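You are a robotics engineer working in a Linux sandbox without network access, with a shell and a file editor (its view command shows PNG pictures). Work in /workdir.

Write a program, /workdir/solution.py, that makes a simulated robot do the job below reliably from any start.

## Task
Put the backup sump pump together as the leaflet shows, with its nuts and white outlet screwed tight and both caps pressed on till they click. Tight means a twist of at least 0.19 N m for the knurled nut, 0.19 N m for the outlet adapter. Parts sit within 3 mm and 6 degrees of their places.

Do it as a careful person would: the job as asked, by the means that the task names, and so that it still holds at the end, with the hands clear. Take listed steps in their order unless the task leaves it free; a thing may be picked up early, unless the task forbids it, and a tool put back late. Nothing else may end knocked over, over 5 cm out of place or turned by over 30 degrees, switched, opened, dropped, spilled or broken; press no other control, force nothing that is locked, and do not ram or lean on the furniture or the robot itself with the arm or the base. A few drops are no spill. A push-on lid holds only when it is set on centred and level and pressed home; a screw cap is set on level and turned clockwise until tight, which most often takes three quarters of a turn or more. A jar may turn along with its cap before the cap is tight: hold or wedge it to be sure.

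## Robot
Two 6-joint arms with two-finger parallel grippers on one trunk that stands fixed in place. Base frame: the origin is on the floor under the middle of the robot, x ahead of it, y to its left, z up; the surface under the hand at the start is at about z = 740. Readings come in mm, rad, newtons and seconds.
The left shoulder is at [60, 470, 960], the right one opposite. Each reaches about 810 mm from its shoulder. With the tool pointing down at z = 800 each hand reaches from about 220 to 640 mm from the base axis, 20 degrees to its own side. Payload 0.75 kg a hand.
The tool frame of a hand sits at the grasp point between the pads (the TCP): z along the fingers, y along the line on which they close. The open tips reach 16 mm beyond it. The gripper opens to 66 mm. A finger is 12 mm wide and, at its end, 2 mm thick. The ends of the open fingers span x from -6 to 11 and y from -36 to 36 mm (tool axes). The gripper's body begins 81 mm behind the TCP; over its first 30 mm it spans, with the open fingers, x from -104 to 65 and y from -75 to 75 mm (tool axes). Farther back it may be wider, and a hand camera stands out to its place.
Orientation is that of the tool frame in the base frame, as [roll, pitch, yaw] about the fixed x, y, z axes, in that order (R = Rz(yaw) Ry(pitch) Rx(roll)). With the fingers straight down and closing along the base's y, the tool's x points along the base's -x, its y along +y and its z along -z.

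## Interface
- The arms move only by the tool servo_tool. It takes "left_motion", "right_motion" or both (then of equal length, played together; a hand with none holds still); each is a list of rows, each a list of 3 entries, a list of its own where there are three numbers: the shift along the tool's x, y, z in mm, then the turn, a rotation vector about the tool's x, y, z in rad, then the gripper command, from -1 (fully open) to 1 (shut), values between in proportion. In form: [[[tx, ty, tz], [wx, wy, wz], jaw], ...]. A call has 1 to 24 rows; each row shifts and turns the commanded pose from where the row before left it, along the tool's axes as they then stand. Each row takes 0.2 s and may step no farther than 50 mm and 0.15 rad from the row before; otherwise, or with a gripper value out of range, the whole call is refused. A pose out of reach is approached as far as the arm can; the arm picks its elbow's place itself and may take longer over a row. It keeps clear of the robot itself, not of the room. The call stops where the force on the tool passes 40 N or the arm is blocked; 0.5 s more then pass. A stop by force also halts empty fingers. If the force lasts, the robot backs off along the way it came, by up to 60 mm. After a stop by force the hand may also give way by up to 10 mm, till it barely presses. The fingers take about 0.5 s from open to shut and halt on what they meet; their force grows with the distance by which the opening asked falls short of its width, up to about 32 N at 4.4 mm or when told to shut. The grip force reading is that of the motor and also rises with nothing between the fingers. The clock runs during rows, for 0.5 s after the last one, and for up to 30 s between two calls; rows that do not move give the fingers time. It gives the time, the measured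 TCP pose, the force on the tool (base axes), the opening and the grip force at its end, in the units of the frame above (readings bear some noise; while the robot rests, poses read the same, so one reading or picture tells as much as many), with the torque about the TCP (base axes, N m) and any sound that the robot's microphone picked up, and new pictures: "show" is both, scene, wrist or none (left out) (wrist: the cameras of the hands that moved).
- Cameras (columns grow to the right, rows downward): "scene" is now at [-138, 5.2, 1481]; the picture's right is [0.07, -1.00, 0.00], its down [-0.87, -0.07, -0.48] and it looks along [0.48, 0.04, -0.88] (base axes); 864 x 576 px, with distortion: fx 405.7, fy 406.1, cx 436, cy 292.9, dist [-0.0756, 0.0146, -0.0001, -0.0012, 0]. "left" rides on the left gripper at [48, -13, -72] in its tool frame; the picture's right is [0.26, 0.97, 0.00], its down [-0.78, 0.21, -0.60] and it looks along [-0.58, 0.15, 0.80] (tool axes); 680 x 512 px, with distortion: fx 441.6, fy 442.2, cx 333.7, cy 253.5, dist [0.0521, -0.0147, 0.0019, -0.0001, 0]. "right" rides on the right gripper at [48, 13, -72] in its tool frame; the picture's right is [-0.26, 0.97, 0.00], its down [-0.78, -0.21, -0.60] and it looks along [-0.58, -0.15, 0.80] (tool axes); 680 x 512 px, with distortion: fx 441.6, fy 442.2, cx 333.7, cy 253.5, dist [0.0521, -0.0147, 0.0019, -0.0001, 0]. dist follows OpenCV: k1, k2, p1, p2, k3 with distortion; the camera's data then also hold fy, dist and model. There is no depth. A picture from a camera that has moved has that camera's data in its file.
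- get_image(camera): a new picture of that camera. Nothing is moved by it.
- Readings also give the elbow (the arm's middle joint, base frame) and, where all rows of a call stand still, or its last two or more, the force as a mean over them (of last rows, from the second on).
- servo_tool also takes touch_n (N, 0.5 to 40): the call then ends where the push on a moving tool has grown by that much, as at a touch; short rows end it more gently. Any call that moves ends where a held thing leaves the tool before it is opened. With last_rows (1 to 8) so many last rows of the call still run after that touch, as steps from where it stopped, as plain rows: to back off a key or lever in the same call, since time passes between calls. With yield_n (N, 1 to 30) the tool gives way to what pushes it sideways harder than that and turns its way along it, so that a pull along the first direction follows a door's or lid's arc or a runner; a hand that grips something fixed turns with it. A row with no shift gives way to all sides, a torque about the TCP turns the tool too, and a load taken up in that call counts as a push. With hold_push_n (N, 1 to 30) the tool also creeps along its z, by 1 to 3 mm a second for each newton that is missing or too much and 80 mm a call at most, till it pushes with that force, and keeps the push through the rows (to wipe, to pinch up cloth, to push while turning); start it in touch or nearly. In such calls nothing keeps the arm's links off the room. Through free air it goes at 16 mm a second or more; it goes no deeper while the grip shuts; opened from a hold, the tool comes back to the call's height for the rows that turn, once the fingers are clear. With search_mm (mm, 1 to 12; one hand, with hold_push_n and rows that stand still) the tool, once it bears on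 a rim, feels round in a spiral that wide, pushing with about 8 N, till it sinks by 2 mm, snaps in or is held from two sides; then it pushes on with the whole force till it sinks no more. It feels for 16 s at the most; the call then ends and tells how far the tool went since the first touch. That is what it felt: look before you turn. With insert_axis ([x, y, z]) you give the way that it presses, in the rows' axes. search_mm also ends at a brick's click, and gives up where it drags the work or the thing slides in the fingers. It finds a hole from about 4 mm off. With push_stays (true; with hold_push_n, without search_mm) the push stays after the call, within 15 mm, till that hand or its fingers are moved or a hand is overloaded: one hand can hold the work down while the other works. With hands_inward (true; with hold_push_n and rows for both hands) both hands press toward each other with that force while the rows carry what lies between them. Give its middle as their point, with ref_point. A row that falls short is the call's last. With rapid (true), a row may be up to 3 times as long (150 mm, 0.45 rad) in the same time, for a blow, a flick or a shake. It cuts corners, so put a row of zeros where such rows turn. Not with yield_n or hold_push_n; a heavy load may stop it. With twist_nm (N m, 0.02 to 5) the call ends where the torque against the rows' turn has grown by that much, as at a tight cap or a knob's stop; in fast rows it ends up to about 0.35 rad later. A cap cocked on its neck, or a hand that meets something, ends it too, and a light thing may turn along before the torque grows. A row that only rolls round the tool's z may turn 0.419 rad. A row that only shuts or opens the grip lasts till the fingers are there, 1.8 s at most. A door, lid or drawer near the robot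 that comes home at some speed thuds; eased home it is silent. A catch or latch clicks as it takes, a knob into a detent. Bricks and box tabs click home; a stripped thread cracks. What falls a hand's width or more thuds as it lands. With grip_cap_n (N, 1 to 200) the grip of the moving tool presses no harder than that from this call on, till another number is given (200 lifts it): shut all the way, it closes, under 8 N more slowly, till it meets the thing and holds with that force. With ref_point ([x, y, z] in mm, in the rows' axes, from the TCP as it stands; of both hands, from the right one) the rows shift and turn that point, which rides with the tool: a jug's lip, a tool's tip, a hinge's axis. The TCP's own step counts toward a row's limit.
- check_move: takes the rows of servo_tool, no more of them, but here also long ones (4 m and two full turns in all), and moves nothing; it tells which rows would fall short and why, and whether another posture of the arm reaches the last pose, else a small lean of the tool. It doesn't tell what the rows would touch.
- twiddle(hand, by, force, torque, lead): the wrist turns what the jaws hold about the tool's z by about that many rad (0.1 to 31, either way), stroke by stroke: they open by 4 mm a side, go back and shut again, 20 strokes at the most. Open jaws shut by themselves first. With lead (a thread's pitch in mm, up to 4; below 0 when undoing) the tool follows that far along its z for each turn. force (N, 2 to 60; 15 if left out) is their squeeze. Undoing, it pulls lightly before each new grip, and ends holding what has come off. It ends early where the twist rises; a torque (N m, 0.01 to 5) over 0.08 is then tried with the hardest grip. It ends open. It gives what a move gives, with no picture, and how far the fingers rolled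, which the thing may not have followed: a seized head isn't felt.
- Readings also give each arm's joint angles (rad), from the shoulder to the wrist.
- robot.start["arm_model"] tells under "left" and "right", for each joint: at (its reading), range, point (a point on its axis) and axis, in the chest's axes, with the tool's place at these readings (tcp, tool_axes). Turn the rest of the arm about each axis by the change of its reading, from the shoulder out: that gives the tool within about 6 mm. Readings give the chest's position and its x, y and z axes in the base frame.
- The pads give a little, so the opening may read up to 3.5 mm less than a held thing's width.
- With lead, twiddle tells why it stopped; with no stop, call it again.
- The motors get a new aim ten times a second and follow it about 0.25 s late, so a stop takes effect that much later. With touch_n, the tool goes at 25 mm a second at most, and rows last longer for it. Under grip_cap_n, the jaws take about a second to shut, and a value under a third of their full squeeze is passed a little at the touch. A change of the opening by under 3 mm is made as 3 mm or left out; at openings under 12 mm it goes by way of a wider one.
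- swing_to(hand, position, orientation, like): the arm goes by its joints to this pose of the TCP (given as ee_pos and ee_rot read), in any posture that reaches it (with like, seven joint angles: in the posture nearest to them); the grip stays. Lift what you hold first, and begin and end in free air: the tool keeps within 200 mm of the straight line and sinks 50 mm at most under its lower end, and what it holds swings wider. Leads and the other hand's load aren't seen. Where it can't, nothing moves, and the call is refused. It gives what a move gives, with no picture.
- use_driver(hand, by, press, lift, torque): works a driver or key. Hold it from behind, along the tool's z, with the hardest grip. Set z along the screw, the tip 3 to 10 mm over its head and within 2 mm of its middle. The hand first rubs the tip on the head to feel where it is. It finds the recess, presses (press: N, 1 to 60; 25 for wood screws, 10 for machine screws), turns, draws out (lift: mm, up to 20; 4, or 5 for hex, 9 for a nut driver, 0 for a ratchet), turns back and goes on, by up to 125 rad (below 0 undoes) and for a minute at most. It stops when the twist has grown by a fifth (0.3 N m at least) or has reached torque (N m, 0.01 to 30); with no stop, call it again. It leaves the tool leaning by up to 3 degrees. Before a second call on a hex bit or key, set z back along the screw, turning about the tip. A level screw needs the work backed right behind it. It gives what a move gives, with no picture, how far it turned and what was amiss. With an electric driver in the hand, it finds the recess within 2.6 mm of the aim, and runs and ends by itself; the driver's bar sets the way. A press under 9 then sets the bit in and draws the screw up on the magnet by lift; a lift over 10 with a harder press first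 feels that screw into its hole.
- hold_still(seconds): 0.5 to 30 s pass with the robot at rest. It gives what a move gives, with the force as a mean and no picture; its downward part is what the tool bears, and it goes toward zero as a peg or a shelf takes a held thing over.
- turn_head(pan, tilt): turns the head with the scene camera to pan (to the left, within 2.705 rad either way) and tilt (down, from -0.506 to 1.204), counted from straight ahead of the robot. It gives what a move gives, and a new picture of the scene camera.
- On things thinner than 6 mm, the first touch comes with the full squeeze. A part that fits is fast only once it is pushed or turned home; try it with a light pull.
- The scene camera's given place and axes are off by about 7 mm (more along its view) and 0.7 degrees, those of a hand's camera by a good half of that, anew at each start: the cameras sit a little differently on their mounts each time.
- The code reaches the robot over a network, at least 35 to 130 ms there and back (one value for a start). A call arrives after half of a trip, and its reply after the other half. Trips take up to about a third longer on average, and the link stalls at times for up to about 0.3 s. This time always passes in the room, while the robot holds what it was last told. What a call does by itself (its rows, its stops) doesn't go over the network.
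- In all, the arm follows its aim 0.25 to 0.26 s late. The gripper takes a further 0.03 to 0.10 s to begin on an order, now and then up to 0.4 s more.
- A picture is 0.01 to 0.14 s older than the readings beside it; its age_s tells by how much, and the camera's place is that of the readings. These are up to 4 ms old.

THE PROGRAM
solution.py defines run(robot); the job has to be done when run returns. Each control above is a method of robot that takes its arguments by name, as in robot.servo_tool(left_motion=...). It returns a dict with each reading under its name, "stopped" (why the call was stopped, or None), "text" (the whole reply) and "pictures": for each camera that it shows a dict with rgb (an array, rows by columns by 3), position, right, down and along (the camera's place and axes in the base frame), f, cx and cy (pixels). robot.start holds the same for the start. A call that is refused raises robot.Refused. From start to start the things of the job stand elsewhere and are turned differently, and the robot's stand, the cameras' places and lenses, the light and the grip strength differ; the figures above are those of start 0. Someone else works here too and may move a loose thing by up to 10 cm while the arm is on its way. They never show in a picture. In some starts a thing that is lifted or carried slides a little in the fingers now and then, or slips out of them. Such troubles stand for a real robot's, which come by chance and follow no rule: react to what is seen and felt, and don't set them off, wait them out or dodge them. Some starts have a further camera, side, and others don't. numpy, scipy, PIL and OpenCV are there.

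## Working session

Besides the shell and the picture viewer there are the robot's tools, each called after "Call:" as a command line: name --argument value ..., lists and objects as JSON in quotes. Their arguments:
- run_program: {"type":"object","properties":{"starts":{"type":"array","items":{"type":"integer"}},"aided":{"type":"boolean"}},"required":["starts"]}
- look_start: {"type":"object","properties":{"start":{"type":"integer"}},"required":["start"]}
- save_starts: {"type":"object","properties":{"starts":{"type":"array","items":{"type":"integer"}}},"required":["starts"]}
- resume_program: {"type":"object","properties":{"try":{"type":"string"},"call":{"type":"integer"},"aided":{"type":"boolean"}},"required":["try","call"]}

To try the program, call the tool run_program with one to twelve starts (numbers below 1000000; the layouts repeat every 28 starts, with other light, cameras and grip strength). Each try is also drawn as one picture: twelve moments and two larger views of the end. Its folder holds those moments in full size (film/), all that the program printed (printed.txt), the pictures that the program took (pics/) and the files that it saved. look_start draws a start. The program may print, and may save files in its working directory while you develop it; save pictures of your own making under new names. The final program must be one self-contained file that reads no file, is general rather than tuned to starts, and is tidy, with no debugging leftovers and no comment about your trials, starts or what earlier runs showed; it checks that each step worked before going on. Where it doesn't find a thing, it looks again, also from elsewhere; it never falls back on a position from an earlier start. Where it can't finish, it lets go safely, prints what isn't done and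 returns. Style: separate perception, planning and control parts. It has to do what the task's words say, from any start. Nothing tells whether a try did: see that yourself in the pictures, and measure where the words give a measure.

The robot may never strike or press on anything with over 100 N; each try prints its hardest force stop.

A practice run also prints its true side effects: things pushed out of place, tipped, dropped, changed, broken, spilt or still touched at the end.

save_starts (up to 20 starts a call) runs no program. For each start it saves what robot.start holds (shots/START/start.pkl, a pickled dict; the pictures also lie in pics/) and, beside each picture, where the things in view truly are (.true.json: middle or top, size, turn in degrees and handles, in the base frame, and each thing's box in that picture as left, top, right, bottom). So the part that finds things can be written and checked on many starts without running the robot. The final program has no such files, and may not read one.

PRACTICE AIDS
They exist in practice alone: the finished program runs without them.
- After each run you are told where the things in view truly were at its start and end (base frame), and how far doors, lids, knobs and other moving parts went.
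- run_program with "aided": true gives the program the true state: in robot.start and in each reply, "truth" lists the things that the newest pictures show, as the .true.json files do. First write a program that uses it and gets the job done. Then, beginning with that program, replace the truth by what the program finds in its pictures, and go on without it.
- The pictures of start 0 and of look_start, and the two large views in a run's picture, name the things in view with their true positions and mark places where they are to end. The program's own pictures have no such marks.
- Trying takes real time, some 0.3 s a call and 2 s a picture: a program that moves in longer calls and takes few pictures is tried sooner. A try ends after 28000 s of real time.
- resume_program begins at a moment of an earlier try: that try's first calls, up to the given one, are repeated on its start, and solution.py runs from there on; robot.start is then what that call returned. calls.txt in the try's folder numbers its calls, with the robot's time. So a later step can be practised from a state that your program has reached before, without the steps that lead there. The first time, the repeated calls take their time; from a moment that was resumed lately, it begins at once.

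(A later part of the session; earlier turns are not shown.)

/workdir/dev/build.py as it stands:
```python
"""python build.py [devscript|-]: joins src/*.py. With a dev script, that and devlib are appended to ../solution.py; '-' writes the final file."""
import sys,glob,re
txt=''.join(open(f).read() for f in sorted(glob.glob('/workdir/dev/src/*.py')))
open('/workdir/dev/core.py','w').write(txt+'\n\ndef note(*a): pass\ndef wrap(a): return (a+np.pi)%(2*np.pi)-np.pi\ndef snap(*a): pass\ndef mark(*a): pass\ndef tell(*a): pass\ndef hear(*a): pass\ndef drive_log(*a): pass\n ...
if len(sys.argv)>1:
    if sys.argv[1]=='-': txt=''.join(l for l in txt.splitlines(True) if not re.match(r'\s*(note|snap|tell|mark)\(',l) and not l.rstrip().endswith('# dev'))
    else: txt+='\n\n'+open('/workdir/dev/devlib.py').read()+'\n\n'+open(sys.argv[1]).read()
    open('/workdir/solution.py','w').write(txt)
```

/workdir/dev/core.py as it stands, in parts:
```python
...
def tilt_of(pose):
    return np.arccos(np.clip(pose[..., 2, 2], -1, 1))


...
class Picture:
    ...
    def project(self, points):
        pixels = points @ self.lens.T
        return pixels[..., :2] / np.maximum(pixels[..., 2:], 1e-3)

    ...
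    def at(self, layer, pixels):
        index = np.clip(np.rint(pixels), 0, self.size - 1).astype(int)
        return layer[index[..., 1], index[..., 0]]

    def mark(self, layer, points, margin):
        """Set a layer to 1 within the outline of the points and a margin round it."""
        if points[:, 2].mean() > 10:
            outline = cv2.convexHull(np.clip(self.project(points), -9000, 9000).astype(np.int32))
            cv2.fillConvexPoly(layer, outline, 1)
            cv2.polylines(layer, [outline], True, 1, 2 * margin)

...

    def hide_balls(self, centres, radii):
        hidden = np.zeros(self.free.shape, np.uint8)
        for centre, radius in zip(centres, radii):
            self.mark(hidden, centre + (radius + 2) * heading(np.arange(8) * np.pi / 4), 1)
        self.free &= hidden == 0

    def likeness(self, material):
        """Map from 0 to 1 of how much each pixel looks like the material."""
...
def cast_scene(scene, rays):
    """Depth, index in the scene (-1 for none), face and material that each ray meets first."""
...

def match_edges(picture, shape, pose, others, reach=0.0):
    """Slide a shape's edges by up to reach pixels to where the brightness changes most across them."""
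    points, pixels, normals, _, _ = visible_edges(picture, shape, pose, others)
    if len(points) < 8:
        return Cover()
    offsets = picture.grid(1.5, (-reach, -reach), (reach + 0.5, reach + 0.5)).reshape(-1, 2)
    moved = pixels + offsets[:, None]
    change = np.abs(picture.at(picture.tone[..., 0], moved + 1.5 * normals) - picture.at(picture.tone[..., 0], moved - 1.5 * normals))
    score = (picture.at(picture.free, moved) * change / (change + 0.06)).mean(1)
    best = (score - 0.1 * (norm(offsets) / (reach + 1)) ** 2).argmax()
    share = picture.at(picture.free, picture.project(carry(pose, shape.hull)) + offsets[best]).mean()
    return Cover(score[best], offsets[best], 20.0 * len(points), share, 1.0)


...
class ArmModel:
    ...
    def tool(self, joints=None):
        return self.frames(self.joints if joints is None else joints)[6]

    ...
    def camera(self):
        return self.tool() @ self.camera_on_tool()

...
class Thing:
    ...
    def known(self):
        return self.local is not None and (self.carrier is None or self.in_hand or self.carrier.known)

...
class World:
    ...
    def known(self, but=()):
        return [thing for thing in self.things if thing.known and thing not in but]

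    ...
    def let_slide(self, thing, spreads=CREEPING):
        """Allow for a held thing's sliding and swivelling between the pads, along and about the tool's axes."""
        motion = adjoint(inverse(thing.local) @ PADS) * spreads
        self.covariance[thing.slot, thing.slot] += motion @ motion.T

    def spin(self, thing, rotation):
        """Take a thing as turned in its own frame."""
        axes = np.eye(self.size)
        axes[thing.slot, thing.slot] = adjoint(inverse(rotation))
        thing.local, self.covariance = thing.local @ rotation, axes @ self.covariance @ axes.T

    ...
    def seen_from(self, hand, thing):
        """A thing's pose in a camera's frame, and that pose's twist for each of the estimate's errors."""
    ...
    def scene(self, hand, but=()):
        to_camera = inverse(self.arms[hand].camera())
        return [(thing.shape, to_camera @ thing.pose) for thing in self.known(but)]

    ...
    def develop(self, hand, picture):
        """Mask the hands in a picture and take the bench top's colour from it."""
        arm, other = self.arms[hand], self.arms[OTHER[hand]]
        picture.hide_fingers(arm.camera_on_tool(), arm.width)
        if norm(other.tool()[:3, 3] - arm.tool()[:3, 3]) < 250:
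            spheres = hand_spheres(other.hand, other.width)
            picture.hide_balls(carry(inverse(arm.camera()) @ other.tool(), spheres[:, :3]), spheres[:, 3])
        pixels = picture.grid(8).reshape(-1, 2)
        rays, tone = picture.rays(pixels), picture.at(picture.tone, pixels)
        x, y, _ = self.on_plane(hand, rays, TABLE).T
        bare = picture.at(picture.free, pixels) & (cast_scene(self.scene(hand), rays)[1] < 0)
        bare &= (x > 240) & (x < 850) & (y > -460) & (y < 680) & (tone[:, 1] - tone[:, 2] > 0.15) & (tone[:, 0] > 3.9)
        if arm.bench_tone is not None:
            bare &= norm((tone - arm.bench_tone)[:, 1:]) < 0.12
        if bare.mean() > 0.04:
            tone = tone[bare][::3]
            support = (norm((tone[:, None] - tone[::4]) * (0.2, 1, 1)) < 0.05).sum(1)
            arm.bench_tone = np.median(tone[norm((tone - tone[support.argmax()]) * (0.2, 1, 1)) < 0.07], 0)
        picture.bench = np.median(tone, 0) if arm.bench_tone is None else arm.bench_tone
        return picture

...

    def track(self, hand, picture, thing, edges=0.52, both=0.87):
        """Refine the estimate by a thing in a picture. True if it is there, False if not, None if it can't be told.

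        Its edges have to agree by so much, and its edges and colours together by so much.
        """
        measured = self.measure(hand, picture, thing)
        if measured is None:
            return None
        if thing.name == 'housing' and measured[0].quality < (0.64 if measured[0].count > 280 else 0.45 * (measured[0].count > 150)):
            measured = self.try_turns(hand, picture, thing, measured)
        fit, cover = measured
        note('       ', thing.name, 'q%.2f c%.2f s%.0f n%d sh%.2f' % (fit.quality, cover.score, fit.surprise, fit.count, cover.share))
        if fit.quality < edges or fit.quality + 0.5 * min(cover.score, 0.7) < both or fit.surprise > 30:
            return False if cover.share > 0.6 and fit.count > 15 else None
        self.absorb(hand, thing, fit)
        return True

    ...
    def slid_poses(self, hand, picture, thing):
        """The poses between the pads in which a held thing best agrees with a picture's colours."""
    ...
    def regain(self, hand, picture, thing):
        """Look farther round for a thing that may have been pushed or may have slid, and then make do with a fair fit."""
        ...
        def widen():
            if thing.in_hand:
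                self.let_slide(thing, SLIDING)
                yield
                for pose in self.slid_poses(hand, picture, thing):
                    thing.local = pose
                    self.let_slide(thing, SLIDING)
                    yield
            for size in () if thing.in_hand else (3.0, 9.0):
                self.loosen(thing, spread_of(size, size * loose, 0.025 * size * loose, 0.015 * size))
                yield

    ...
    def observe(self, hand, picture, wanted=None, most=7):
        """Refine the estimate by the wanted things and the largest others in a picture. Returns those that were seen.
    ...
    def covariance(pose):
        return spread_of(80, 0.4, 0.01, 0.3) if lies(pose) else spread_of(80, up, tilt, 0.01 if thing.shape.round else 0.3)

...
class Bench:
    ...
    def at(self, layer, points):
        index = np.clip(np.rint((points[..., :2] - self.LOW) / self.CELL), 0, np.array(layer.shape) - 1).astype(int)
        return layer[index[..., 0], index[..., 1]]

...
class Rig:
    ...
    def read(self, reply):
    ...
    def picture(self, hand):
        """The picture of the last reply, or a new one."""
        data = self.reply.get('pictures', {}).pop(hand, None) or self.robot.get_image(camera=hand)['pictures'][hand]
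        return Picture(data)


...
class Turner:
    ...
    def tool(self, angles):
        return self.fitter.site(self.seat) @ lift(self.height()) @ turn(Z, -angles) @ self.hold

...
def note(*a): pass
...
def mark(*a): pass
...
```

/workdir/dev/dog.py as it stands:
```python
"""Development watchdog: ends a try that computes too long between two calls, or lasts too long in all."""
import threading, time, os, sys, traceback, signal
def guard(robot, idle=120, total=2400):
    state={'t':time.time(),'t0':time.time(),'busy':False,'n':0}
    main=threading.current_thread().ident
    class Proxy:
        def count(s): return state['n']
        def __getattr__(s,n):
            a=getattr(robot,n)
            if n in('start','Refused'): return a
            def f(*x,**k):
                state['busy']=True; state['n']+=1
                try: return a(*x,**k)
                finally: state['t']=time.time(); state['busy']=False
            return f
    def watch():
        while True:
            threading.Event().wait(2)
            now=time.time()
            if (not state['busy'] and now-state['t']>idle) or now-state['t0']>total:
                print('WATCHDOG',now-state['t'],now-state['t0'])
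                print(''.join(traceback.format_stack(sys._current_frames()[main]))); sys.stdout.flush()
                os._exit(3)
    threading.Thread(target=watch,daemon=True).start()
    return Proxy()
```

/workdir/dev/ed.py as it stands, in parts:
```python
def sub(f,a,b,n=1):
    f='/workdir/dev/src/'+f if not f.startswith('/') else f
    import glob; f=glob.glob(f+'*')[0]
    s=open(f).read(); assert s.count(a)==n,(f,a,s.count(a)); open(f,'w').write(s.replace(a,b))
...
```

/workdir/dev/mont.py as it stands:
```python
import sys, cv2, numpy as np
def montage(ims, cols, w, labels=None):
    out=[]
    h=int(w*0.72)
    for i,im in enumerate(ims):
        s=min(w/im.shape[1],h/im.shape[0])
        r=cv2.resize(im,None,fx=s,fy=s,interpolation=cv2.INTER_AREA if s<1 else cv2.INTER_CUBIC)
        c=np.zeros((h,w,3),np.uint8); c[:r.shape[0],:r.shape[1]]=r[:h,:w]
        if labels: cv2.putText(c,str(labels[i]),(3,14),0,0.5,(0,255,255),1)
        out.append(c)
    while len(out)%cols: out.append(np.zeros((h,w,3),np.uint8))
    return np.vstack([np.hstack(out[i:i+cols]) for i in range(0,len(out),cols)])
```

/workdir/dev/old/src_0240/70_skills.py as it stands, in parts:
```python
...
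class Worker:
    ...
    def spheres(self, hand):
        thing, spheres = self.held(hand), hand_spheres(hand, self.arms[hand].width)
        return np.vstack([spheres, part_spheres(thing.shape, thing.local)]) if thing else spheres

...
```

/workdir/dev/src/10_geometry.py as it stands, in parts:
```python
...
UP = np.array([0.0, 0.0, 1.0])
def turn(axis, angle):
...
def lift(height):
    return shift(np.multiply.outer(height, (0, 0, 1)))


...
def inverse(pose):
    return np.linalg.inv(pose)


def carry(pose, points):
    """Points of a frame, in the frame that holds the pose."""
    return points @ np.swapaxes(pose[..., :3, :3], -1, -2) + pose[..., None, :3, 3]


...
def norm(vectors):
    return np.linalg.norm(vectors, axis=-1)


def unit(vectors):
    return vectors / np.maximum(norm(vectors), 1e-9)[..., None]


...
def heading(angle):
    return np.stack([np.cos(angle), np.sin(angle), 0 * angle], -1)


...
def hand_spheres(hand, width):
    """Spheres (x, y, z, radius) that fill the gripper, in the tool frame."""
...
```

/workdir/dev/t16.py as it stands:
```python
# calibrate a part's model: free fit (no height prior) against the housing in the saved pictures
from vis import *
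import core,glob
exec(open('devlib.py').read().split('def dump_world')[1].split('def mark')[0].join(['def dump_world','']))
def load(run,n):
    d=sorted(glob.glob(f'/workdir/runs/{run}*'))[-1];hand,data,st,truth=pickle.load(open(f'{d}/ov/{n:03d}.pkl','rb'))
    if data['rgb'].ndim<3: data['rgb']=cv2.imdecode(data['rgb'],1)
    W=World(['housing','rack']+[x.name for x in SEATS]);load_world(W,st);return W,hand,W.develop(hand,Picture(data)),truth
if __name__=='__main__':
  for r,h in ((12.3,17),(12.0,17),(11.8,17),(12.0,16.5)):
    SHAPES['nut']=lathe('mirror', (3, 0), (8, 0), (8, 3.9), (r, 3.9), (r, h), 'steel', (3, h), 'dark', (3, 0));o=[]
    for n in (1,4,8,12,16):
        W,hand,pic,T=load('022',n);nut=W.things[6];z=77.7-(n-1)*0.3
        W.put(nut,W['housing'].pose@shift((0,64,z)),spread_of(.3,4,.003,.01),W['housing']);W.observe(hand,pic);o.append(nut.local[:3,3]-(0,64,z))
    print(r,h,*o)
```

View /workdir/view/a.png

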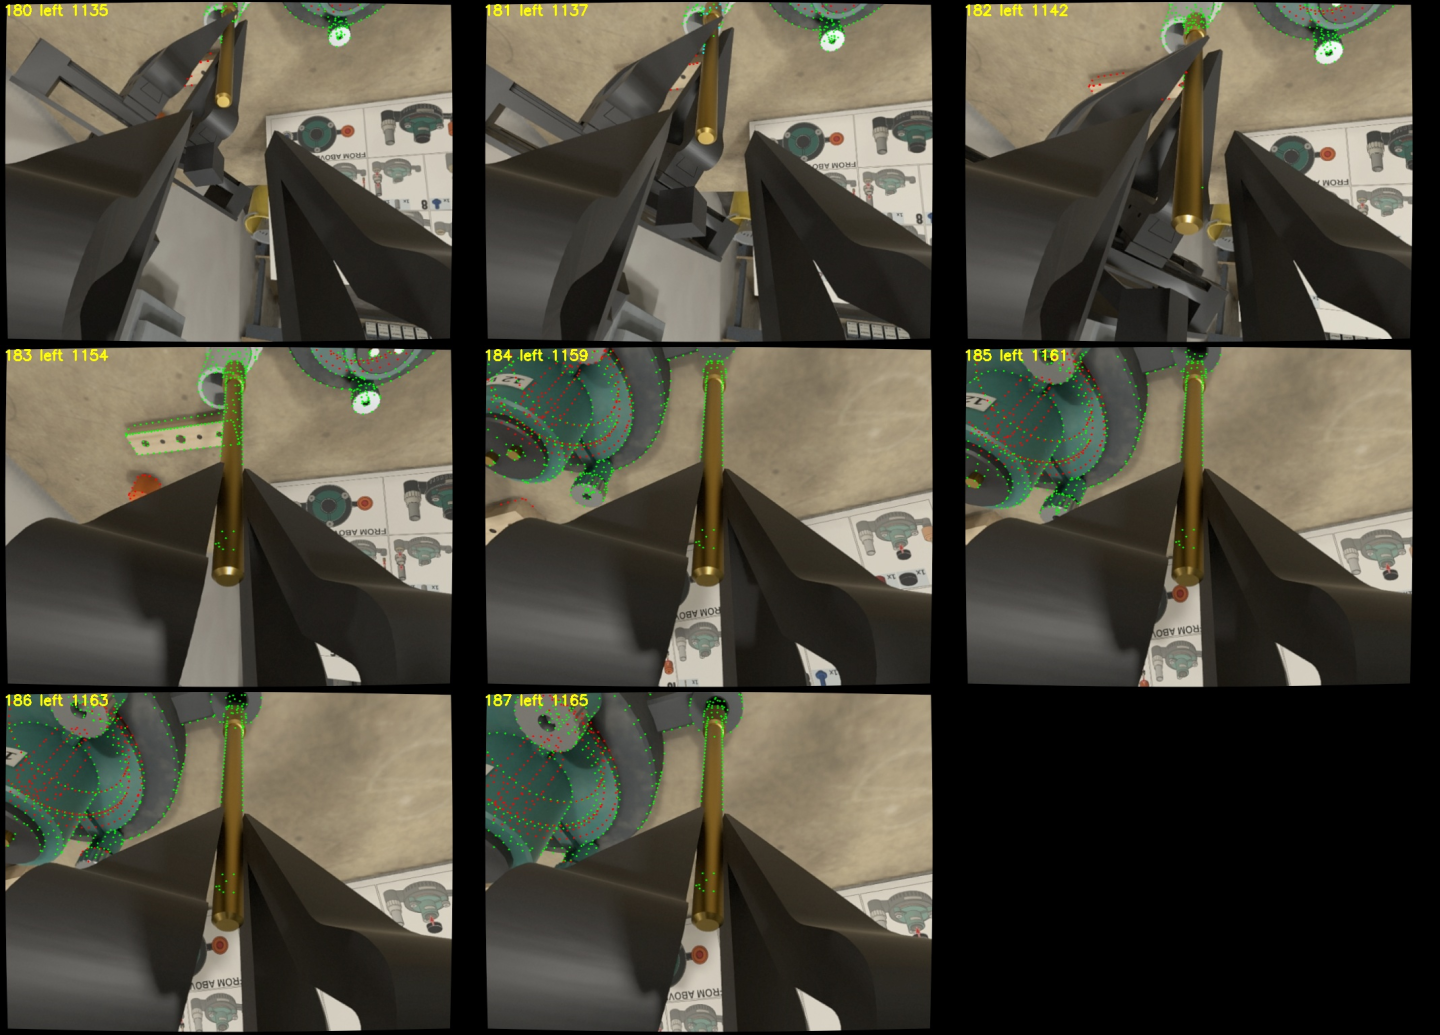

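```bash
cd /workdir/dev; cp -r src src_b_backup; cat ed.py; cat > /tmp/e1.py <<'EOF'
from ed import *
sub('30','''    def hide_balls(self, centres, radii):
        hidden = np.zeros(self.free.shape, np.uint8)
        for centre, radius in zip(centres, radii):
            self.mark(hidden, centre + (radius + 2) * heading(np.arange(8) * np.pi / 4), 1)
        self.free &= hidden == 0
''','''    def hide_balls(self, centres, radii, before):
        """Mask balls, except round the points that lie before them."""
        hidden, spared = np.zeros((2, *self.free.shape), np.uint8)
        for centre, radius in zip(centres, radii):
            self.mark(hidden, centre + (radius + 2) * heading(np.arange(8) * np.pi / 4), 1)
        if len(before):
            self.mark(spared, before, 14)
        self.free &= hidden <= spared
''')
sub('40','''            spheres = hand_spheres(other.hand, other.width)
            picture.hide_balls(carry(inverse(arm.camera()) @ other.tool(), spheres[:, :3]), spheres[:, 3])
''','''            spheres, tool = hand_spheres(other.hand, other.width), inverse(arm.camera()) @ other.tool()
            offered = np.reshape([carry(tool @ thing.local, thing.shape.hull) for thing in self.known() if thing.carrier is other], (-1, 3))
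            picture.hide_balls(carry(tool, spheres[:, :3]), spheres[:, 3], offered[norm(offered) < norm(tool[:3, 3]) - 6])
''')
sub('40','''                for pose in self.slid_poses(hand, picture, thing):
''','''                for pose in self.slid_poses(hand, picture, thing) if thing.carrier.hand == hand else ():
''')
sub('30','''def match_edges(picture, shape, pose, others, reach=0.0):''','''def colour_support(picture, shape, pose, moves, others):
    """For each of these moves of a slender shape in its own frame, by how many square mm its colour speaks for it."""
    across = unit(np.cross(UP, inverse(pose)[:3, 3]))
    plane = np.arange(-shape.radius, shape.radius, 0.7)[:, None, None] * across + np.arange(-40, shape.height + 40, 0.7)[:, None] * UP
    placed = carry(pose, plane.reshape(-1, 3))
    placed = placed[(placed[:, 2] > 20) & picture.at(picture.free, picture.project(placed))]
    placed = placed[cast_scene(others, unit(placed))[0] > norm(placed)]
    evidence = 0.7 ** 2 * (picture.at(picture.likeness(shape.materials[0]), picture.project(placed)) - 0.3)
    return np.array([evidence @ np.isfinite(cast_scene([(shape, pose @ move)], unit(placed))[0]) for move in moves])


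def match_edges(picture, shape, pose, others, reach=0.0):''')
sub('40','''    def track(self, hand, picture, thing, edges=0.52, both=0.87):''','''    def find_ends(self, hand, picture, rod):
        """The rod's long edges tell neither where it ends nor which end has the collar. Take up what its colour shows."""
        shifts = lift(np.arange(-24, 25, 1.5))
        moves = np.concatenate([shifts, shifts @ lift(rod.shape.height) @ turn(X, np.pi)])
        support = colour_support(picture, rod.shape, self.seen_from(hand, rod)[0], moves, self.scene(hand, [rod]))
        support -= 0.3 * np.abs(np.tile(shifts[:, 2, 3], 2)) + 3 * (moves[:, 2, 2] < 0)
        note('  ENDS', support[len(shifts) // 2], support[:len(shifts)].max(), shifts[support[:len(shifts)].argmax(), 2, 3], 'flipped', support[len(shifts):].max(), shifts[support[len(shifts):].argmax(), 2, 3])
        if support.max() > support[len(shifts) // 2] + 3:
            self.spin(rod, moves[support.argmax()])
            self.covariance[rod.slot.start + Z, rod.slot.start + Z] += 2.0 ** 2

    def track(self, hand, picture, thing, edges=0.52, both=0.87):''')
EOF
python /tmp/e1.py; python build.py; sed -n 1,80p src/10_geometry.py; ls ../runs/*/ov -d | wc -l
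```

```text
def sub(f,a,b,n=1):
    f='/workdir/dev/src/'+f if not f.startswith('/') else f
    import glob; f=glob.glob(f+'*')[0]
    s=open(f).read(); assert s.count(a)==n,(f,a,s.count(a)); open(f,'w').write(s.replace(a,b))
def span(f,a,b,new):
    import glob; f=glob.glob('/workdir/dev/src/'+f+'*')[0]
    s=open(f).read(); i=s.index(a); j=s.index(b,i) if b else len(s); open(f,'w').write(s[:i]+new+s[j:])


# ======================================================================================
# Geometry
# ======================================================================================

X, Y, Z = range(3)
TABLE = 740.0
SIDE = {'left': 1.0, 'right': -1.0}
OTHER = {'left': 'right', 'right': 'left'}
SHOULDER = {hand: np.array([60.0, 470.0 * side, 960.0]) for hand, side in SIDE.items()}
JOINT_AXES = (Z, Y, Y, Z, Y, Z)
JOINT_ORIGINS = ((0, 0, 0), (0, 0, 0), (60, 0, 300), (0, 0, 200), (0, 0, 100), (0, 0, 105))
UPPER_ARM, FOREARM, HAND_LENGTH = np.hypot(60, 300), 300.0, 200.0
ELBOW_STRAIGHT = np.arctan2(60, 300)
LINK_MASSES = ((1, 0.8, (20, 0, 200)), (2, 0.4, (0, 0, 100)), (3, 0.45, (0, 0, 60)), (5, 0.9, (0, 0, 0)))
FINGERTIP = 16.0
PAD_TIP = np.array([3.0, 0.0, FINGERTIP])
OPEN = 66.0
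UP = np.array([0.0, 0.0, 1.0])


def turn(axis, angle):
    angle = np.asarray(angle, float)
    pose = np.tile(np.eye(4), angle.shape + (1, 1))
    i, j = (axis + 1) % 3, (axis + 2) % 3
    pose[..., i, i] = pose[..., j, j] = np.cos(angle)
    pose[..., j, i] = np.sin(angle)
    pose[..., i, j] = -np.sin(angle)
    return pose


def shift(offset):
    offset = np.asarray(offset, float)
    pose = np.tile(np.eye(4), offset.shape[:-1] + (1, 1))
    pose[..., :3, 3] = offset
    return pose


def lift(height):
    return shift(np.multiply.outer(height, (0, 0, 1)))


PADS = lift(FINGERTIP - 6)


def inverse(pose):
    return np.linalg.inv(pose)


def carry(pose, points):
    """Points of a frame, in the frame that holds the pose."""
    return points @ np.swapaxes(pose[..., :3, :3], -1, -2) + pose[..., None, :3, 3]


def spot(pose, point):
    return pose[..., :3, :3] @ np.asarray(point, float) + pose[..., :3, 3]


def from_twist(twist):
    pose = shift(twist[:3])
    pose[:3, :3] = Rotation.from_rotvec(twist[3:]).as_matrix()
    return pose


def to_twist(pose):
    return np.r_[pose[:3, 3], Rotation.from_matrix(pose[:3, :3]).as_rotvec()]


def adjoint(pose):
    """Matrix that takes a twist from a frame into the frame that holds its pose."""
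    result = np.kron(np.eye(2), pose[:3, :3])
    result[:3, 3:] = np.cross(pose[:3, 3], pose[:3, :3], axis=0)
    return result


def norm(vectors):
    return np.linalg.norm(vectors, axis=-1)


86Traceback (most recent call last):
  File "/tmp/e1.py", line 1, in <module>
    from ed import *
ModuleNotFoundError: No module named 'ed'
```

```bash
cd /workdir/dev; PYTHONPATH=. python /tmp/e1.py && python build.py; sed -n 1,200p devlib.py
```

```text
"""Development helpers, put in front of a dev script."""
import sys,pickle,time,os,json,re; sys.path.insert(0,'/workdir/dev')
from dog import guard
from lay import things as true_things
np.set_printoptions(precision=1,suppress=True,linewidth=200,legacy='1.25')
SHORT={'pump housing':'housing','impeller shaft':'shaft','impeller':'impeller','seal ring':'ring','pump motor':'motor','check poppet':'poppet','riser pipe':'riser','float rod':'rod','float bumper':'bumper','float':'float','knurled nut':'nut','terminal cap':'cap','outlet adapter':'adapter','float stop':'stop'}
DEV={'n':0,'log':None,'w':None,'t0':time.time()}
def wrap(a): return (a+np.pi)%(2*np.pi)-np.pi
def note(*a):
    if DEV['log'] is None: DEV['log']=open('log.txt','w')
    w=DEV['w'];c=w.rig.reply.get('clock',0) if w else 0
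    print('%6.1f'%c,*(['[real %d]'%(time.time()-DEV['t0'])] if str(a[0]).startswith(('==','CHECK')) else []),*[round(x,2) if isinstance(x,float) else x for x in a],file=DEV['log'],flush=True)
def true_pose(t):
    n=SHORT[t['name']];off={'housing':(6,0),'motor':(0,10.2)}.get(n,(0,0));M=shift(t['centre'])@turn(Z,np.radians(t['yaw']))@shift((-off[0],-off[1],-SHAPES[n].height/2))
    if t['tilt']==0: M[2,3]=t['foot_top_z'][0]
    return M
def hear(r):
    for l in r['text'].split('\n'):
        if re.search('sound|click|thud|crack|heard',l): note('  HEARD',l[:150])
def snap(w,hand,pic,seen,regained=()):
    DEV['n']+=1;os.makedirs('ov',exist_ok=True)
    im=np.ascontiguousarray((255*(pic.rgb[...,::-1]/255.)**.75).astype(np.uint8));sc=w.world.scene(hand);kn=w.world.known()
    for k,(sh,M) in enumerate(sc):
        if M[2,3]<-50: continue
        try: uv=visible_edges(pic,sh,M,[])[1]
        except Exception: continue
        for p in uv[::2]: cv2.circle(im,tuple(np.rint(p*4).astype(int)),3,(0,255,0) if kn[k] in seen else (255,255,0) if kn[k] in regained else (0,0,255),-1,cv2.LINE_AA,2)
    cv2.putText(im,'%d %s %.0f'%(DEV['n'],hand,w.rig.reply['clock']),(5,22),0,.7,(0,255,255),2)
    cv2.imwrite('ov/%03d.jpg'%DEV['n'],im)
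    if regained: note('  REGAINED',*[t.name for t in regained])
    note('    pic',DEV['n'],hand,'seen',*[t.name for t in seen],'| miss',*[f'{t.name}{t.misses}' for t in kn if t.misses])
def tell(w,*names):
    T=w.rig.reply.get('truth') or []
    H=[t for t in T if t['name']=='pump housing'];B=inverse(true_pose(H[0])) if H else np.eye(4)
    for t in T:
        if SHORT.get(t['name']) in names and (not H or norm((B@true_pose(t))[:2,3])<140): note('   TRUE',t['name'],'in housing' if H else 'base',(B@true_pose(t))[:3,3],'foot',t['foot_top_z'],'tilt',t['tilt'],'yaw',t['yaw'])
def layout_of(robot):
    c=[t['centre'] for t in robot.start['truth']]
    return max(range(28),key=lambda s:sum(t['centre'] in c for t in true_things(s)))
def dump_world(W):
    idx=lambda c: None if c is None else c.hand if isinstance(c,ArmModel) else W.things.index(c)
    return dict(cov=W.covariance.copy(),arms={h:{k:v for k,v in a.__dict__.items() if k!='window'} for h,a in W.arms.items()},
                things=[dict({k:v for k,v in t.__dict__.items() if k not in('shape','carrier')},carrier=idx(t.carrier),haunt=t.haunt and (idx(t.haunt[0]),t.haunt[1])) for t in W.things])
def load_world(W,d):
    W.covariance=d['cov'].copy()
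    for h,a in W.arms.items(): a.__dict__.update(d['arms'][h]);a.errors=a.errors.copy()
    for t,e in zip(W.things,d['things']):
        t.__dict__.update(e);c=e['carrier'];t.carrier=None if c is None else W.arms[c] if isinstance(c,str) else W.things[c];t.haunt=t.haunt and (W.things[t.haunt[0]],t.haunt[1])
def mark(w,hand,pic):
    os.makedirs('ov',exist_ok=True)
    pickle.dump((hand,dict(pic.data,rgb=cv2.imencode('.png',np.ascontiguousarray(pic.data['rgb']))[1]),dump_world(w.world),w.rig.reply.get('truth')),open('ov/%03d.pkl'%(DEV['n']+1),'wb'))
def key_of(r): return '%.1f_%.0f_%.0f'%(r['clock'],r['left_ee_pos'][1]*10,r['right_ee_pos'][1]*10)
def checkpoint(w,label,**extra):
    """Takes a hold_still call as a point to resume from."""
    w.rig.read(w.rig.robot.hold_still(seconds=0.5));os.makedirs('/workdir/dev/ck',exist_ok=True)
    plain={k:v for k,v in w.__dict__.items() if isinstance(v,(int,float,str,np.ndarray,tuple,set))}
    pickle.dump(dict(world=dump_world(w.world),bench=w.bench.__dict__,drives={h:d.__dict__ for h,d in w.rig.drives.items()},plain=plain,extra=extra,parts={k:w.world.things.index(t) for k,t in w.parts.items()},
                     windows={h:dict(a.window.data) for h,a in w.arms.items()},calls=w.rig.robot.count()+DEV.get('calls',0)),open('/workdir/dev/ck/%s.pkl'%key_of(w.rig.reply),'wb'))
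    note('CHECKPOINT',label,'call',w.rig.robot.count()+DEV.get('calls',0),key_of(w.rig.reply))
def restore(w,key):
    key=min((f[:-4] for f in os.listdir('/workdir/dev/ck')),key=lambda k:norm((np.array(k.split('_'),float)-np.array(key.split('_'),float))*(100,1,1)))
    d=pickle.load(open('/workdir/dev/ck/%s.pkl'%key,'rb'));load_world(w.world,d['world']);w.bench.__dict__.update(d['bench']);w.__dict__.update(d['plain']);DEV['calls']=d['calls']
    w.parts={k:w.world.things[i] for k,i in d['parts'].items()}
    for h in SIDE:
        w.rig.drives[h].__dict__.update(d['drives'][h]);a=w.arms[h];a.window=Picture(d['windows'][h]);a.window.hide_fingers(a.mount,OPEN)
    return d['extra']
def begin(robot,cls=None):
    w=DEV['w']=(cls or Job)(robot)
    if robot.start['clock']>0: return w,restore(w,key_of(robot.start))
    w.persist(w.survey);checkpoint(w,'survey');return w,{}
def compare(w,s):
    T=[t for t in true_things(s) if t['name'] in SHORT]
    for th in w.world.known():
        if th.name!='rack': M=min((true_pose(t) for t in T if SHORT[t['name']]==th.name),key=lambda M:norm(M[:3,3]-th.place));note('  est-true',th.name,th.place-M[:3,3],'' if th.shape.round else np.degrees(wrap(bearing(th.pose[:3,0])-bearing(M[:3,0]))))

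def say(w,r,hand):
    note('  reply',r['stopped'],'|',' / '.join(l for l in r['text'].split('\n') if not l.startswith(('left_','right_','chest','clock','head'))),'F',r[hand+'_ft_force'],'M',r[hand+'_moment'],'w',r[hand+'_gripper_width'],'q',np.degrees(w.arms[hand].joints))
def drive_log(r):
    with open('drive.pkl','ab') as f: pickle.dump(r,f)
```

```bash
cd /workdir/dev; cat vis.py | head -30; cat > t30.py <<'EOF'
# rod ends: all saved pictures with the rod in a hand or lying
from t16 import *
import sys
out=[]
core.note=lambda *a: out.append(a) if 'ENDS' in a[0] else None
for d in sorted(glob.glob('/workdir/runs/0[45]*/ov'))[::-1][:int(sys.argv[1])]:
    run=d.split('/')[-2];last=None
    for f in sorted(glob.glob(d+'/*.pkl')):
        n=int(f[-7:-4])
        try: hand,data,st,truth=pickle.load(open(f,'rb'))
        except Exception: continue
        e=st['things'][12]
        assert e['name']=='rod'
        if e['local'] is None: continue
        state=e['carrier'] if isinstance(e['carrier'],str) else 'lying' if e['carrier'] is None and tilt_of(e['local'])>1 else None
        new=(state,state==hand)!=last;last=(state,state==hand)
        if state is None or (state!='lying' and state!=hand) or not (new or state=='lying'): continue
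        try: W,hand,pic,T=load(run,n)
        except Exception as x: print(run,n,x);continue
        rod=W['rod']
        if rod.in_hand: W.let_slide(rod)
        if rod not in W.observe(hand,pic,[rod]) and not W.regain(hand,pic,rod): continue
        out.clear();W.find_ends(hand,pic,rod)
        t=[t for t in T or [] if t['name']=='float rod']
        print(run,n,state,*['%.1f'%x if not isinstance(x,str) else x for x in out[0]],'true tilt',t and t[0]['tilt'],t and t[0]['yaw'],flush=True)
EOF
OMP_NUM_THREADS=1 timeout 550 python t30.py 45
```

```text
import pickle,json,sys,time
from core import *
from mont import montage
from lay import things as true_things
np.set_printoptions(precision=2,suppress=True,linewidth=200)
SHORT={'pump housing':'housing','impeller shaft':'shaft','impeller':'impeller','seal ring':'ring','pump motor':'motor','check poppet':'poppet','riser pipe':'riser','float rod':'rod','float bumper':'bumper','float':'float','knurled nut':'nut','terminal cap':'cap','outlet adapter':'adapter','float stop':'stop'}
def true_pose(t):
    n=SHORT[t['name']];off={'housing':(6,0),'motor':(0,10.2)}.get(n,(0,0));M=shift(t['centre'])@turn(Z,np.radians(t['yaw']))@shift((-off[0],-off[1],-SHAPES[n].height/2))
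    if t['tilt']==0: M[2,3]=t['foot_top_z'][0]
    return M
def rpose(r,h):
    M=shift(r[h+'_ee_pos']);M[:3,:3]=Rotation.from_euler('xyz',r[h+'_ee_rot']).as_matrix();return M
def views(run):
    L=pickle.load(open(f'/workdir/runs/{run}/log.pkl','rb'));out=[]
    for e in L[1:]:
        for h,p in e['r'].get('pictures',{}).items():
            if h in SIDE: out.append((h,joints_for(shift(-SHOULDER[h])@rpose(e['r'],h)),e['r'][h+'_gripper_width'],p))
    return out
def draw(pic,scene,scale=1,cols=None,gamma=0.75):
    im=cv2.resize((255*(pic.rgb[...,::-1]/255.)**gamma).astype(np.uint8),None,fx=scale,fy=scale,interpolation=cv2.INTER_CUBIC)
    for k,(sh,M) in enumerate(scene):
        _,uv,n,a,b=visible_edges(pic,sh,M,scene[:k]+scene[k+1:])
        for p in uv: cv2.circle(im,tuple(np.rint(((p+.5)*scale-.5)*4).astype(int)),4,cols[k] if cols else (0,255,0),-1,cv2.LINE_AA,2)
    return im
054_start1016 242 right   ENDS 374.6 383.9 -7.5 flipped 333.3 0.0 true tilt 2 -90.0
054_start1016 247 left   ENDS 645.9 645.9 0.0 flipped 591.0 0.0 true tilt 14 75.0
054_start1011 178 right   ENDS 461.0 468.4 -4.5 flipped 386.7 0.0 true tilt 0 -90.0
054_start1011 183 left   ENDS 524.8 583.6 10.5 flipped 541.4 10.5 true tilt 11 -90.0
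054_start1011 195 lying   ENDS 400.0 401.7 1.5 flipped 403.7 3.0 true tilt 105 -116.0
054_start1011 196 lying   ENDS 408.4 408.4 0.0 flipped 417.2 15.0 true tilt 105 -116.0
054_start1011 197 lying   ENDS 437.6 437.6 0.0 flipped 444.0 10.5 true tilt 105 -116.0
054_start1011 198 left   ENDS 211.5 211.5 0.0 flipped 204.9 -6.0 true tilt 105 -115.0
054_start1011 200 lying   ENDS 449.2 556.8 24.0 flipped 578.5 24.0 true tilt 91 177.0
054_start1011 201 lying   ENDS 222.0 267.0 19.5 flipped 268.3 19.5 true tilt 91 177.0
054_start1011 202 lying   ENDS 382.7 429.4 19.5 flipped 433.5 19.5 true tilt 91 177.0
054_start1011 203 lying   ENDS 434.3 434.3 0.0 flipped 439.6 0.0 true tilt 91 177.0
054_start1011 204 right   ENDS 423.3 423.3 0.0 flipped 433.2 0.0 true tilt 91 177.0
054_start1011 209 left   ENDS 538.0 545.4 3.0 flipped 577.9 3.0 true tilt 152 20.0
049_start55 206 right   ENDS 346.2 346.2 0.0 flipped 338.5 0.0 true tilt 2 -95.0
049_start55 211 left   ENDS 642.8 642.8 0.0 flipped 575.2 0.0 true tilt 39 -9.0
049_start52 198 right   ENDS 356.4 356.4 0.0 flipped 353.5 0.0 true tilt 0 -90.0
049_start49 210 right   ENDS 281.7 281.7 0.0 flipped 273.2 0.0 true tilt 1 -90.0
049_start49 215 left   ENDS 516.4 517.7 -1.5 flipped 455.8 -1.5 true tilt 42 -6.0
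049_start46 206 right   ENDS 196.9 196.9 0.0 flipped 193.9 0.0 true tilt 2 -90.0
049_start46 211 left   ENDS 630.9 639.7 -6.0 flipped 568.1 -6.0 true tilt 41 -6.0
049_start32 202 right   ENDS 338.0 338.0 0.0 flipped 330.1 0.0 true tilt 1 -90.0
049_start32 207 left   ENDS 604.4 604.4 0.0 flipped 539.8 0.0 true tilt 41 -101.0
049_start25 196 right   ENDS 158.3 175.7 -24.0 flipped 167.8 -24.0 true tilt 1 -85.0
049_start25 217 left   ENDS 621.6 661.8 -13.5 flipped 608.1 -15.0 true tilt 1 -123.0
049_start23 189 right   ENDS 185.8 185.8 0.0 flipped 177.4 15.0 true tilt 1 -90.0
049_start23 194 left   ENDS 637.7 638.1 -1.5 flipped 574.4 0.0 true tilt 40 24.0
049_start14 178 right   ENDS 240.8 242.4 3.0 flipped 239.4 3.0 true tilt 0 -90.0
048_start19 200 right   ENDS 188.0 188.0 0.0 flipped 183.9 3.0 true tilt 1 -85.0
048_start19 205 left   ENDS 634.0 634.0 0.0 flipped 570.7 0.0 true tilt 39 -66.0
048_start17 200 right   ENDS 302.1 302.1 0.0 flipped 293.9 0.0 true tilt 1 -90.0
048_start17 205 left   ENDS 628.8 628.8 0.0 flipped 565.7 0.0 true tilt 40 -4.0
048_start16 240 right   ENDS 264.0 264.0 0.0 flipped 261.0 0.0 true tilt 0 -90.0
048_start15 200 right   ENDS 103.7 103.7 0.0 flipped 100.7 0.0 true tilt 1 -90.0
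048_start15 205 left   ENDS 521.1 524.4 -1.5 flipped 463.7 -1.5 true tilt 41 -6.0
048_start13 200 right   ENDS 304.7 304.7 0.0 flipped 301.7 0.0 true tilt 0 -90.0
048_start12 218 right   ENDS 502.7 502.7 0.0 flipped 472.2 0.0 true tilt 1 -90.0
048_start11 192 right   ENDS 218.2 221.9 10.5 flipped 214.7 24.0 true tilt 3 -82.0
048_start11 197 left   ENDS 577.2 577.2 0.0 flipped 514.6 0.0 true tilt 38 -2.0
047_start9 192 right   ENDS 298.1 298.1 0.0 flipped 295.1 0.0 true tilt 1 -90.0
047_start8 203 right   ENDS 250.9 250.9 0.0 flipped 225.6 10.5 true tilt 1 -90.0
047_start8 208 left   ENDS 636.1 642.9 -3.0 flipped 580.4 0.0 true tilt 11 44.0
047_start3 172 right   ENDS 471.2 472.9 -1.5 flipped 398.1 1.5 true tilt 0 -90.0
047_start3 177 left   ENDS 537.8 544.9 -3.0 flipped 381.6 -4.5 true tilt 10 -91.0
047_start1 190 right   ENDS 196.2 196.2 0.0 flipped 188.0 0.0 true tilt 1 -90.0
047_start1 195 left   ENDS 539.1 539.4 1.5 flipped 478.1 0.0 true tilt 41 -6.0
047_start0 192 right   ENDS 688.3 693.9 -3.0 flipped 615.9 -1.5 true tilt 0 -90.0
046_start7 194 right   ENDS 465.7 476.0 4.5 flipped 385.4 4.5 true tilt 1 -90.0
046_start7 199 left   ENDS 31.2 31.2 0.0 flipped 12.0 -24.0 true tilt 9 44.0
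046_start7 212 left   ENDS 578.7 583.9 -3.0 flipped 515.0 -3.0 true tilt 15 -97.0
046_start6 160 right   ENDS 359.4 359.4 1.5 flipped 353.2 1.5 true tilt 0 -89.0
046_start6 162 lying   ENDS 534.2 536.7 1.5 flipped 517.3 3.0 true tilt 91 -145.0
046_start6 185 lying   ENDS 556.7 570.6 -4.5 flipped 528.9 -3.0 true tilt 91 -145.0
046_start6 186 lying   ENDS 244.9 265.8 -4.5 flipped 224.4 -4.5 true tilt 91 -145.0
046_start6 188 lying   ENDS 513.0 529.9 -4.5 flipped 490.2 -4.5 true tilt 91 -145.0
046_start6 207 lying   ENDS 672.4 676.3 -3.0 flipped 635.1 -1.5 true tilt 91 -145.0
046_start6 208 lying   ENDS 500.6 516.3 -4.5 flipped 481.1 -4.5 true tilt 91 -145.0
046_start6 210 lying   ENDS 144.6 144.6 0.0 flipped 145.0 -16.5 true tilt 91 -145.0
046_start6 217 lying   ENDS 418.9 418.9 0.0 flipped 412.5 0.0 true tilt 91 -145.0
046_start6 218 lying   ENDS 451.1 452.6 1.5 flipped 451.4 1.5 true tilt 91 -145.0
046_start6 219 lying   ENDS 455.1 455.1 0.0 flipped 451.4 1.5 true tilt 91 -145.0
046_start6 220 right   ENDS 403.7 403.7 0.0 flipped 395.7 0.0 true tilt 91 -146.0
046_start6 225 left   ENDS 566.1 598.4 -7.5 flipped 429.2 -13.5 true tilt 51 -77.0
046_start5 250 right   ENDS 444.6 452.6 3.0 flipped 365.9 4.5 true tilt 1 -90.0
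046_start5 255 left   ENDS 37.8 37.8 0.0 flipped 13.1 -24.0 true tilt 11 44.0
046_start5 283 left   ENDS 31.6 36.2 -24.0 flipped 23.3 12.0 true tilt 3 -65.0
046_start5 314 lying   ENDS 491.4 503.4 -3.0 flipped 496.2 -3.0 true tilt 91 -123.0
046_start5 315 lying   ENDS 410.2 410.2 0.0 flipped 405.9 0.0 true tilt 91 -123.0
046_start5 316 lying   ENDS 459.2 459.2 0.0 flipped 455.2 0.0 true tilt 91 -123.0
046_start5 317 lying   ENDS 459.7 459.7 0.0 flipped 453.4 0.0 true tilt 91 -123.0
046_start5 318 left   ENDS 206.2 206.2 0.0 flipped 197.4 0.0 true tilt 91 -122.0
046_start5 320 lying   ENDS 412.5 412.5 0.0 flipped 405.4 0.0 true tilt 91 -120.0
046_start5 321 lying   ENDS 414.0 414.0 0.0 flipped 407.4 0.0 true tilt 91 -120.0
046_start5 322 lying   ENDS 470.9 470.9 0.0 flipped 461.8 0.0 true tilt 91 -120.0
046_start5 323 lying   ENDS 462.1 462.1 0.0 flipped 453.1 0.0 true tilt 91 -120.0
046_start5 324 right   ENDS 400.2 400.2 0.0 flipped 391.8 0.0 true tilt 91 -120.0
046_start5 329 left   ENDS 534.6 534.6 0.0 flipped 467.1 0.0 true tilt 50 -24.0
046_start22 192 right   ENDS 174.9 174.9 0.0 flipped 171.9 0.0 true tilt 0 -90.0
046_start22 194 lying   ENDS 440.7 453.7 12.0 flipped 448.2 12.0 true tilt 91 1.0
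046_start22 206 lying   ENDS 87.7 88.5 -1.5 flipped 75.1 0.0 true tilt 91 1.0
046_start22 227 lying   ENDS 485.0 493.7 3.0 flipped 469.3 3.0 true tilt 91 1.0
046_start22 228 lying   ENDS 333.2 337.3 1.5 flipped 318.2 3.0 true tilt 91 1.0
046_start22 229 lying   ENDS 165.3 165.3 0.0 flipped 162.5 0.0 true tilt 91 1.0
046_start22 230 lying   ENDS 147.9 147.9 0.0 flipped 143.1 0.0 true tilt 91 1.0
046_start22 237 lying   ENDS 245.0 252.7 3.0 flipped 249.1 3.0 true tilt 91 1.0
046_start22 238 lying   ENDS 343.3 355.7 3.0 flipped 349.6 3.0 true tilt 91 1.0
046_start22 239 lying   ENDS 404.2 417.7 4.5 flipped 408.8 4.5 true tilt 91 1.0
046_start22 240 right   ENDS 176.2 176.2 0.0 flipped 173.2 0.0 true tilt 91 0.0
046_start22 245 left   ENDS 440.9 442.5 1.5 flipped 392.2 0.0 true tilt 51 -53.0
046_start20 188 right   ENDS 320.3 320.3 0.0 flipped 256.4 0.0 true tilt 0 -90.0
046_start20 193 left   ENDS 788.9 791.6 -3.0 flipped 586.8 -4.5 true tilt 10 -60.0
046_start10 230 right   ENDS 204.8 205.3 1.5 flipped 202.3 1.5 true tilt 1 -91.0
045_start21 126 right   ENDS 199.4 199.4 0.0 flipped 195.7 0.0 true tilt 1 -90.0
045_start21 130 lying   ENDS 624.9 624.9 0.0 flipped 598.6 0.0 true tilt 91 -26.0
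045_start21 131 lying   ENDS 362.0 366.3 1.5 flipped 360.0 1.5 true tilt 91 -26.0
045_start21 132 lying   ENDS 390.7 397.9 3.0 flipped 390.3 1.5 true tilt 91 -26.0
045_start21 133 lying   ENDS 405.0 414.8 3.0 flipped 407.9 3.0 true tilt 91 -26.0
045_start21 134 right   ENDS 167.2 167.2 0.0 flipped 164.2 0.0 true tilt 91 -26.0
045_start21 139 left   ENDS 541.5 544.5 -1.5 flipped 486.1 -3.0 true tilt 39 -110.0
```

```bash
cd /workdir/dev; cat > st1.py <<'EOF'
import glob,re,collections,sys
import numpy as np
rows=collections.defaultdict(list);low=collections.defaultdict(list)
for f in sorted(glob.glob('/workdir/runs/04[5-9]*/log.txt')+glob.glob('/workdir/runs/05*/log.txt')):
    run=f.split('/')[-2];txt=open(f).read()
    for m in re.finditer(r'===== (\w+)\n(.*?)(?======|\Z)',txt,re.S):
        name,body=m.groups()
        legs=re.findall(r'leg %s (\w+) (\w+) ([\d.]+|inf) .*lean (\S+)'%name,body);meet=re.findall(r'meeting .*, ([-\d.e]+)\)',body)
        tries=len(re.findall(r'  at \[',body))//2;ok='CHECKPOINT' in body
        L=re.findall(r'lowered \[([^\]]*)\]',body)
        if not tries or not legs: continue
        rows[name].append((run[:3]+'_'+run.split('start')[1],'H%.0f'%float(meet[-1]) if meet else '%.0f'%float(legs[-1][3]),tries,ok))
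        if ok and L: low[name].append(np.hypot(*np.array(L[-1].split(),float)[:2]))
for n in sys.argv[1:]:
    by=collections.defaultdict(list)
    for r,l,t,ok in rows[n]: by[l].append(f'{t}{"" if ok else "!"}'+(f'({r})' if t>2 or not ok else ''))
    print(n)
    for l in sorted(by): print('   lean',l,*by[l])
for n in low: print(n,'last lateral',np.round(np.percentile(low[n],[50,90,97,100]),1))
EOF
python st1.py shaft rod bumper cap stop float poppet impeller riser
```

```text
shaft
   lean 0 1
   lean 10 2
   lean 19 1 1 1
   lean 27 1 1 1 1 1 1 1 1 1 1
   lean 34 1
   lean 41 2 2
   lean 45 1 1
   lean 48 1 3(047_2) 1 6(049_46) 1 1 3(052_21) 1 2 8!(054_1016)
   lean 54 1!(046_5)
   lean H0 2!(045_21)
   lean H10 1 1
   lean H19 1 1
   lean H30 1
rod
   lean 0 1 1 1
   lean 19 1 1
   lean 27 1 2 1
   lean 54 1 1 3!(049_25)
   lean H0 1!(045_21) 1 1 1 1 2 1 1 1 1 1 1 1 1
   lean H10 1 1!(054_1011) 1
   lean H15 1 1 1
   lean H30 8!(046_5) 1!(046_7)
bumper
   lean 15 1 1 1 1!(049_46) 1 1!(054_1011)
   lean 19 1
   lean 27 1 1 1 1 1 1 1 1 1 1 1 1 1 1!(049_25) 1 1
   lean 41 1 1 1!(049_49) 1!(054_1016)
   lean 45 1
cap
   lean 0 1 1 1 1 1 1 1 1 1 1 1 1 1 1 1 1
   lean 10 1 1 1
   lean 19 1
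   lean 27 1
   lean 34 1 1 1
   lean 41 1 1!(048_16)
   lean 48 1
stop
   lean 0 1 1 1 1 2 1 1 1 1!(049_25) 1 1 1
   lean 10 1 1
   lean 15 1 1
   lean 19 2 1 1 1
   lean 27 1 1
   lean 30 1 1
   lean 34 1 1
   lean 48 1!(049_25)
   lean 54 1 1!(049_25)
float
   lean 0 1 1 1 1 1 1 1 1 1 1 1 1 1 1 1 1 1!(054_1011) 1!(054_1011) 1!(054_1011) 1
   lean 10 1 1
   lean 15 1!(054_1011)
   lean 19 1 1
   lean 27 1 1 1
   lean 30 1
   lean 34 1
   lean 41 1
poppet
   lean 0 1 1 1 1 1
   lean 10 1 1 1 1 1 1 1 1 1 1
   lean 19 1 1 1 1
   lean 27 1 1
   lean 30 2
   lean 34 1!(045_4) 1 1
   lean 41 1 1
   lean 54 1 1
impeller
   lean 0 1 1 1!(046_22) 1 1!(046_6) 1 1 1 1 1 1 1 1 1 1 1 1 1 1 1 1 1 1 1 1 1 1 1 1 1 1 1 1
   lean 19 1 1
riser
   lean 0 1 1 1 1 1 1
   lean 10 1 2 1 1 2 1 1
   lean 19 1 1 1 1
   lean 27 1 2 5(054_1016)
   lean 30 1 1 1
   lean 34 1
   lean 45 1 1 1 1
impeller last lateral [1.4 2.  4.7 5.9]
ring last lateral [0.7 4.1 5.5 6.4]
motor last lateral [0.6 1.1 1.9 2.3]
nut last lateral [0.4 0.7 1.  1.7]
poppet last lateral [ 0.8  1.4  4.5 17.1]
adapter last lateral [0.4 0.6 0.7 0.9]
riser last lateral [0.4 1.3 3.6 4. ]
rod last lateral [0.8 2.2 2.9 4. ]
bumper last lateral [0.6 1.4 2.9 5.4]
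float last lateral [0.9 1.7 2.1 2.4]
cap last lateral [0.3 0.8 1.1 1.5]
stop last lateral [0.7 1.5 1.8 2. ]
shaft last lateral [0.9 1.5 1.9 2.5]
```

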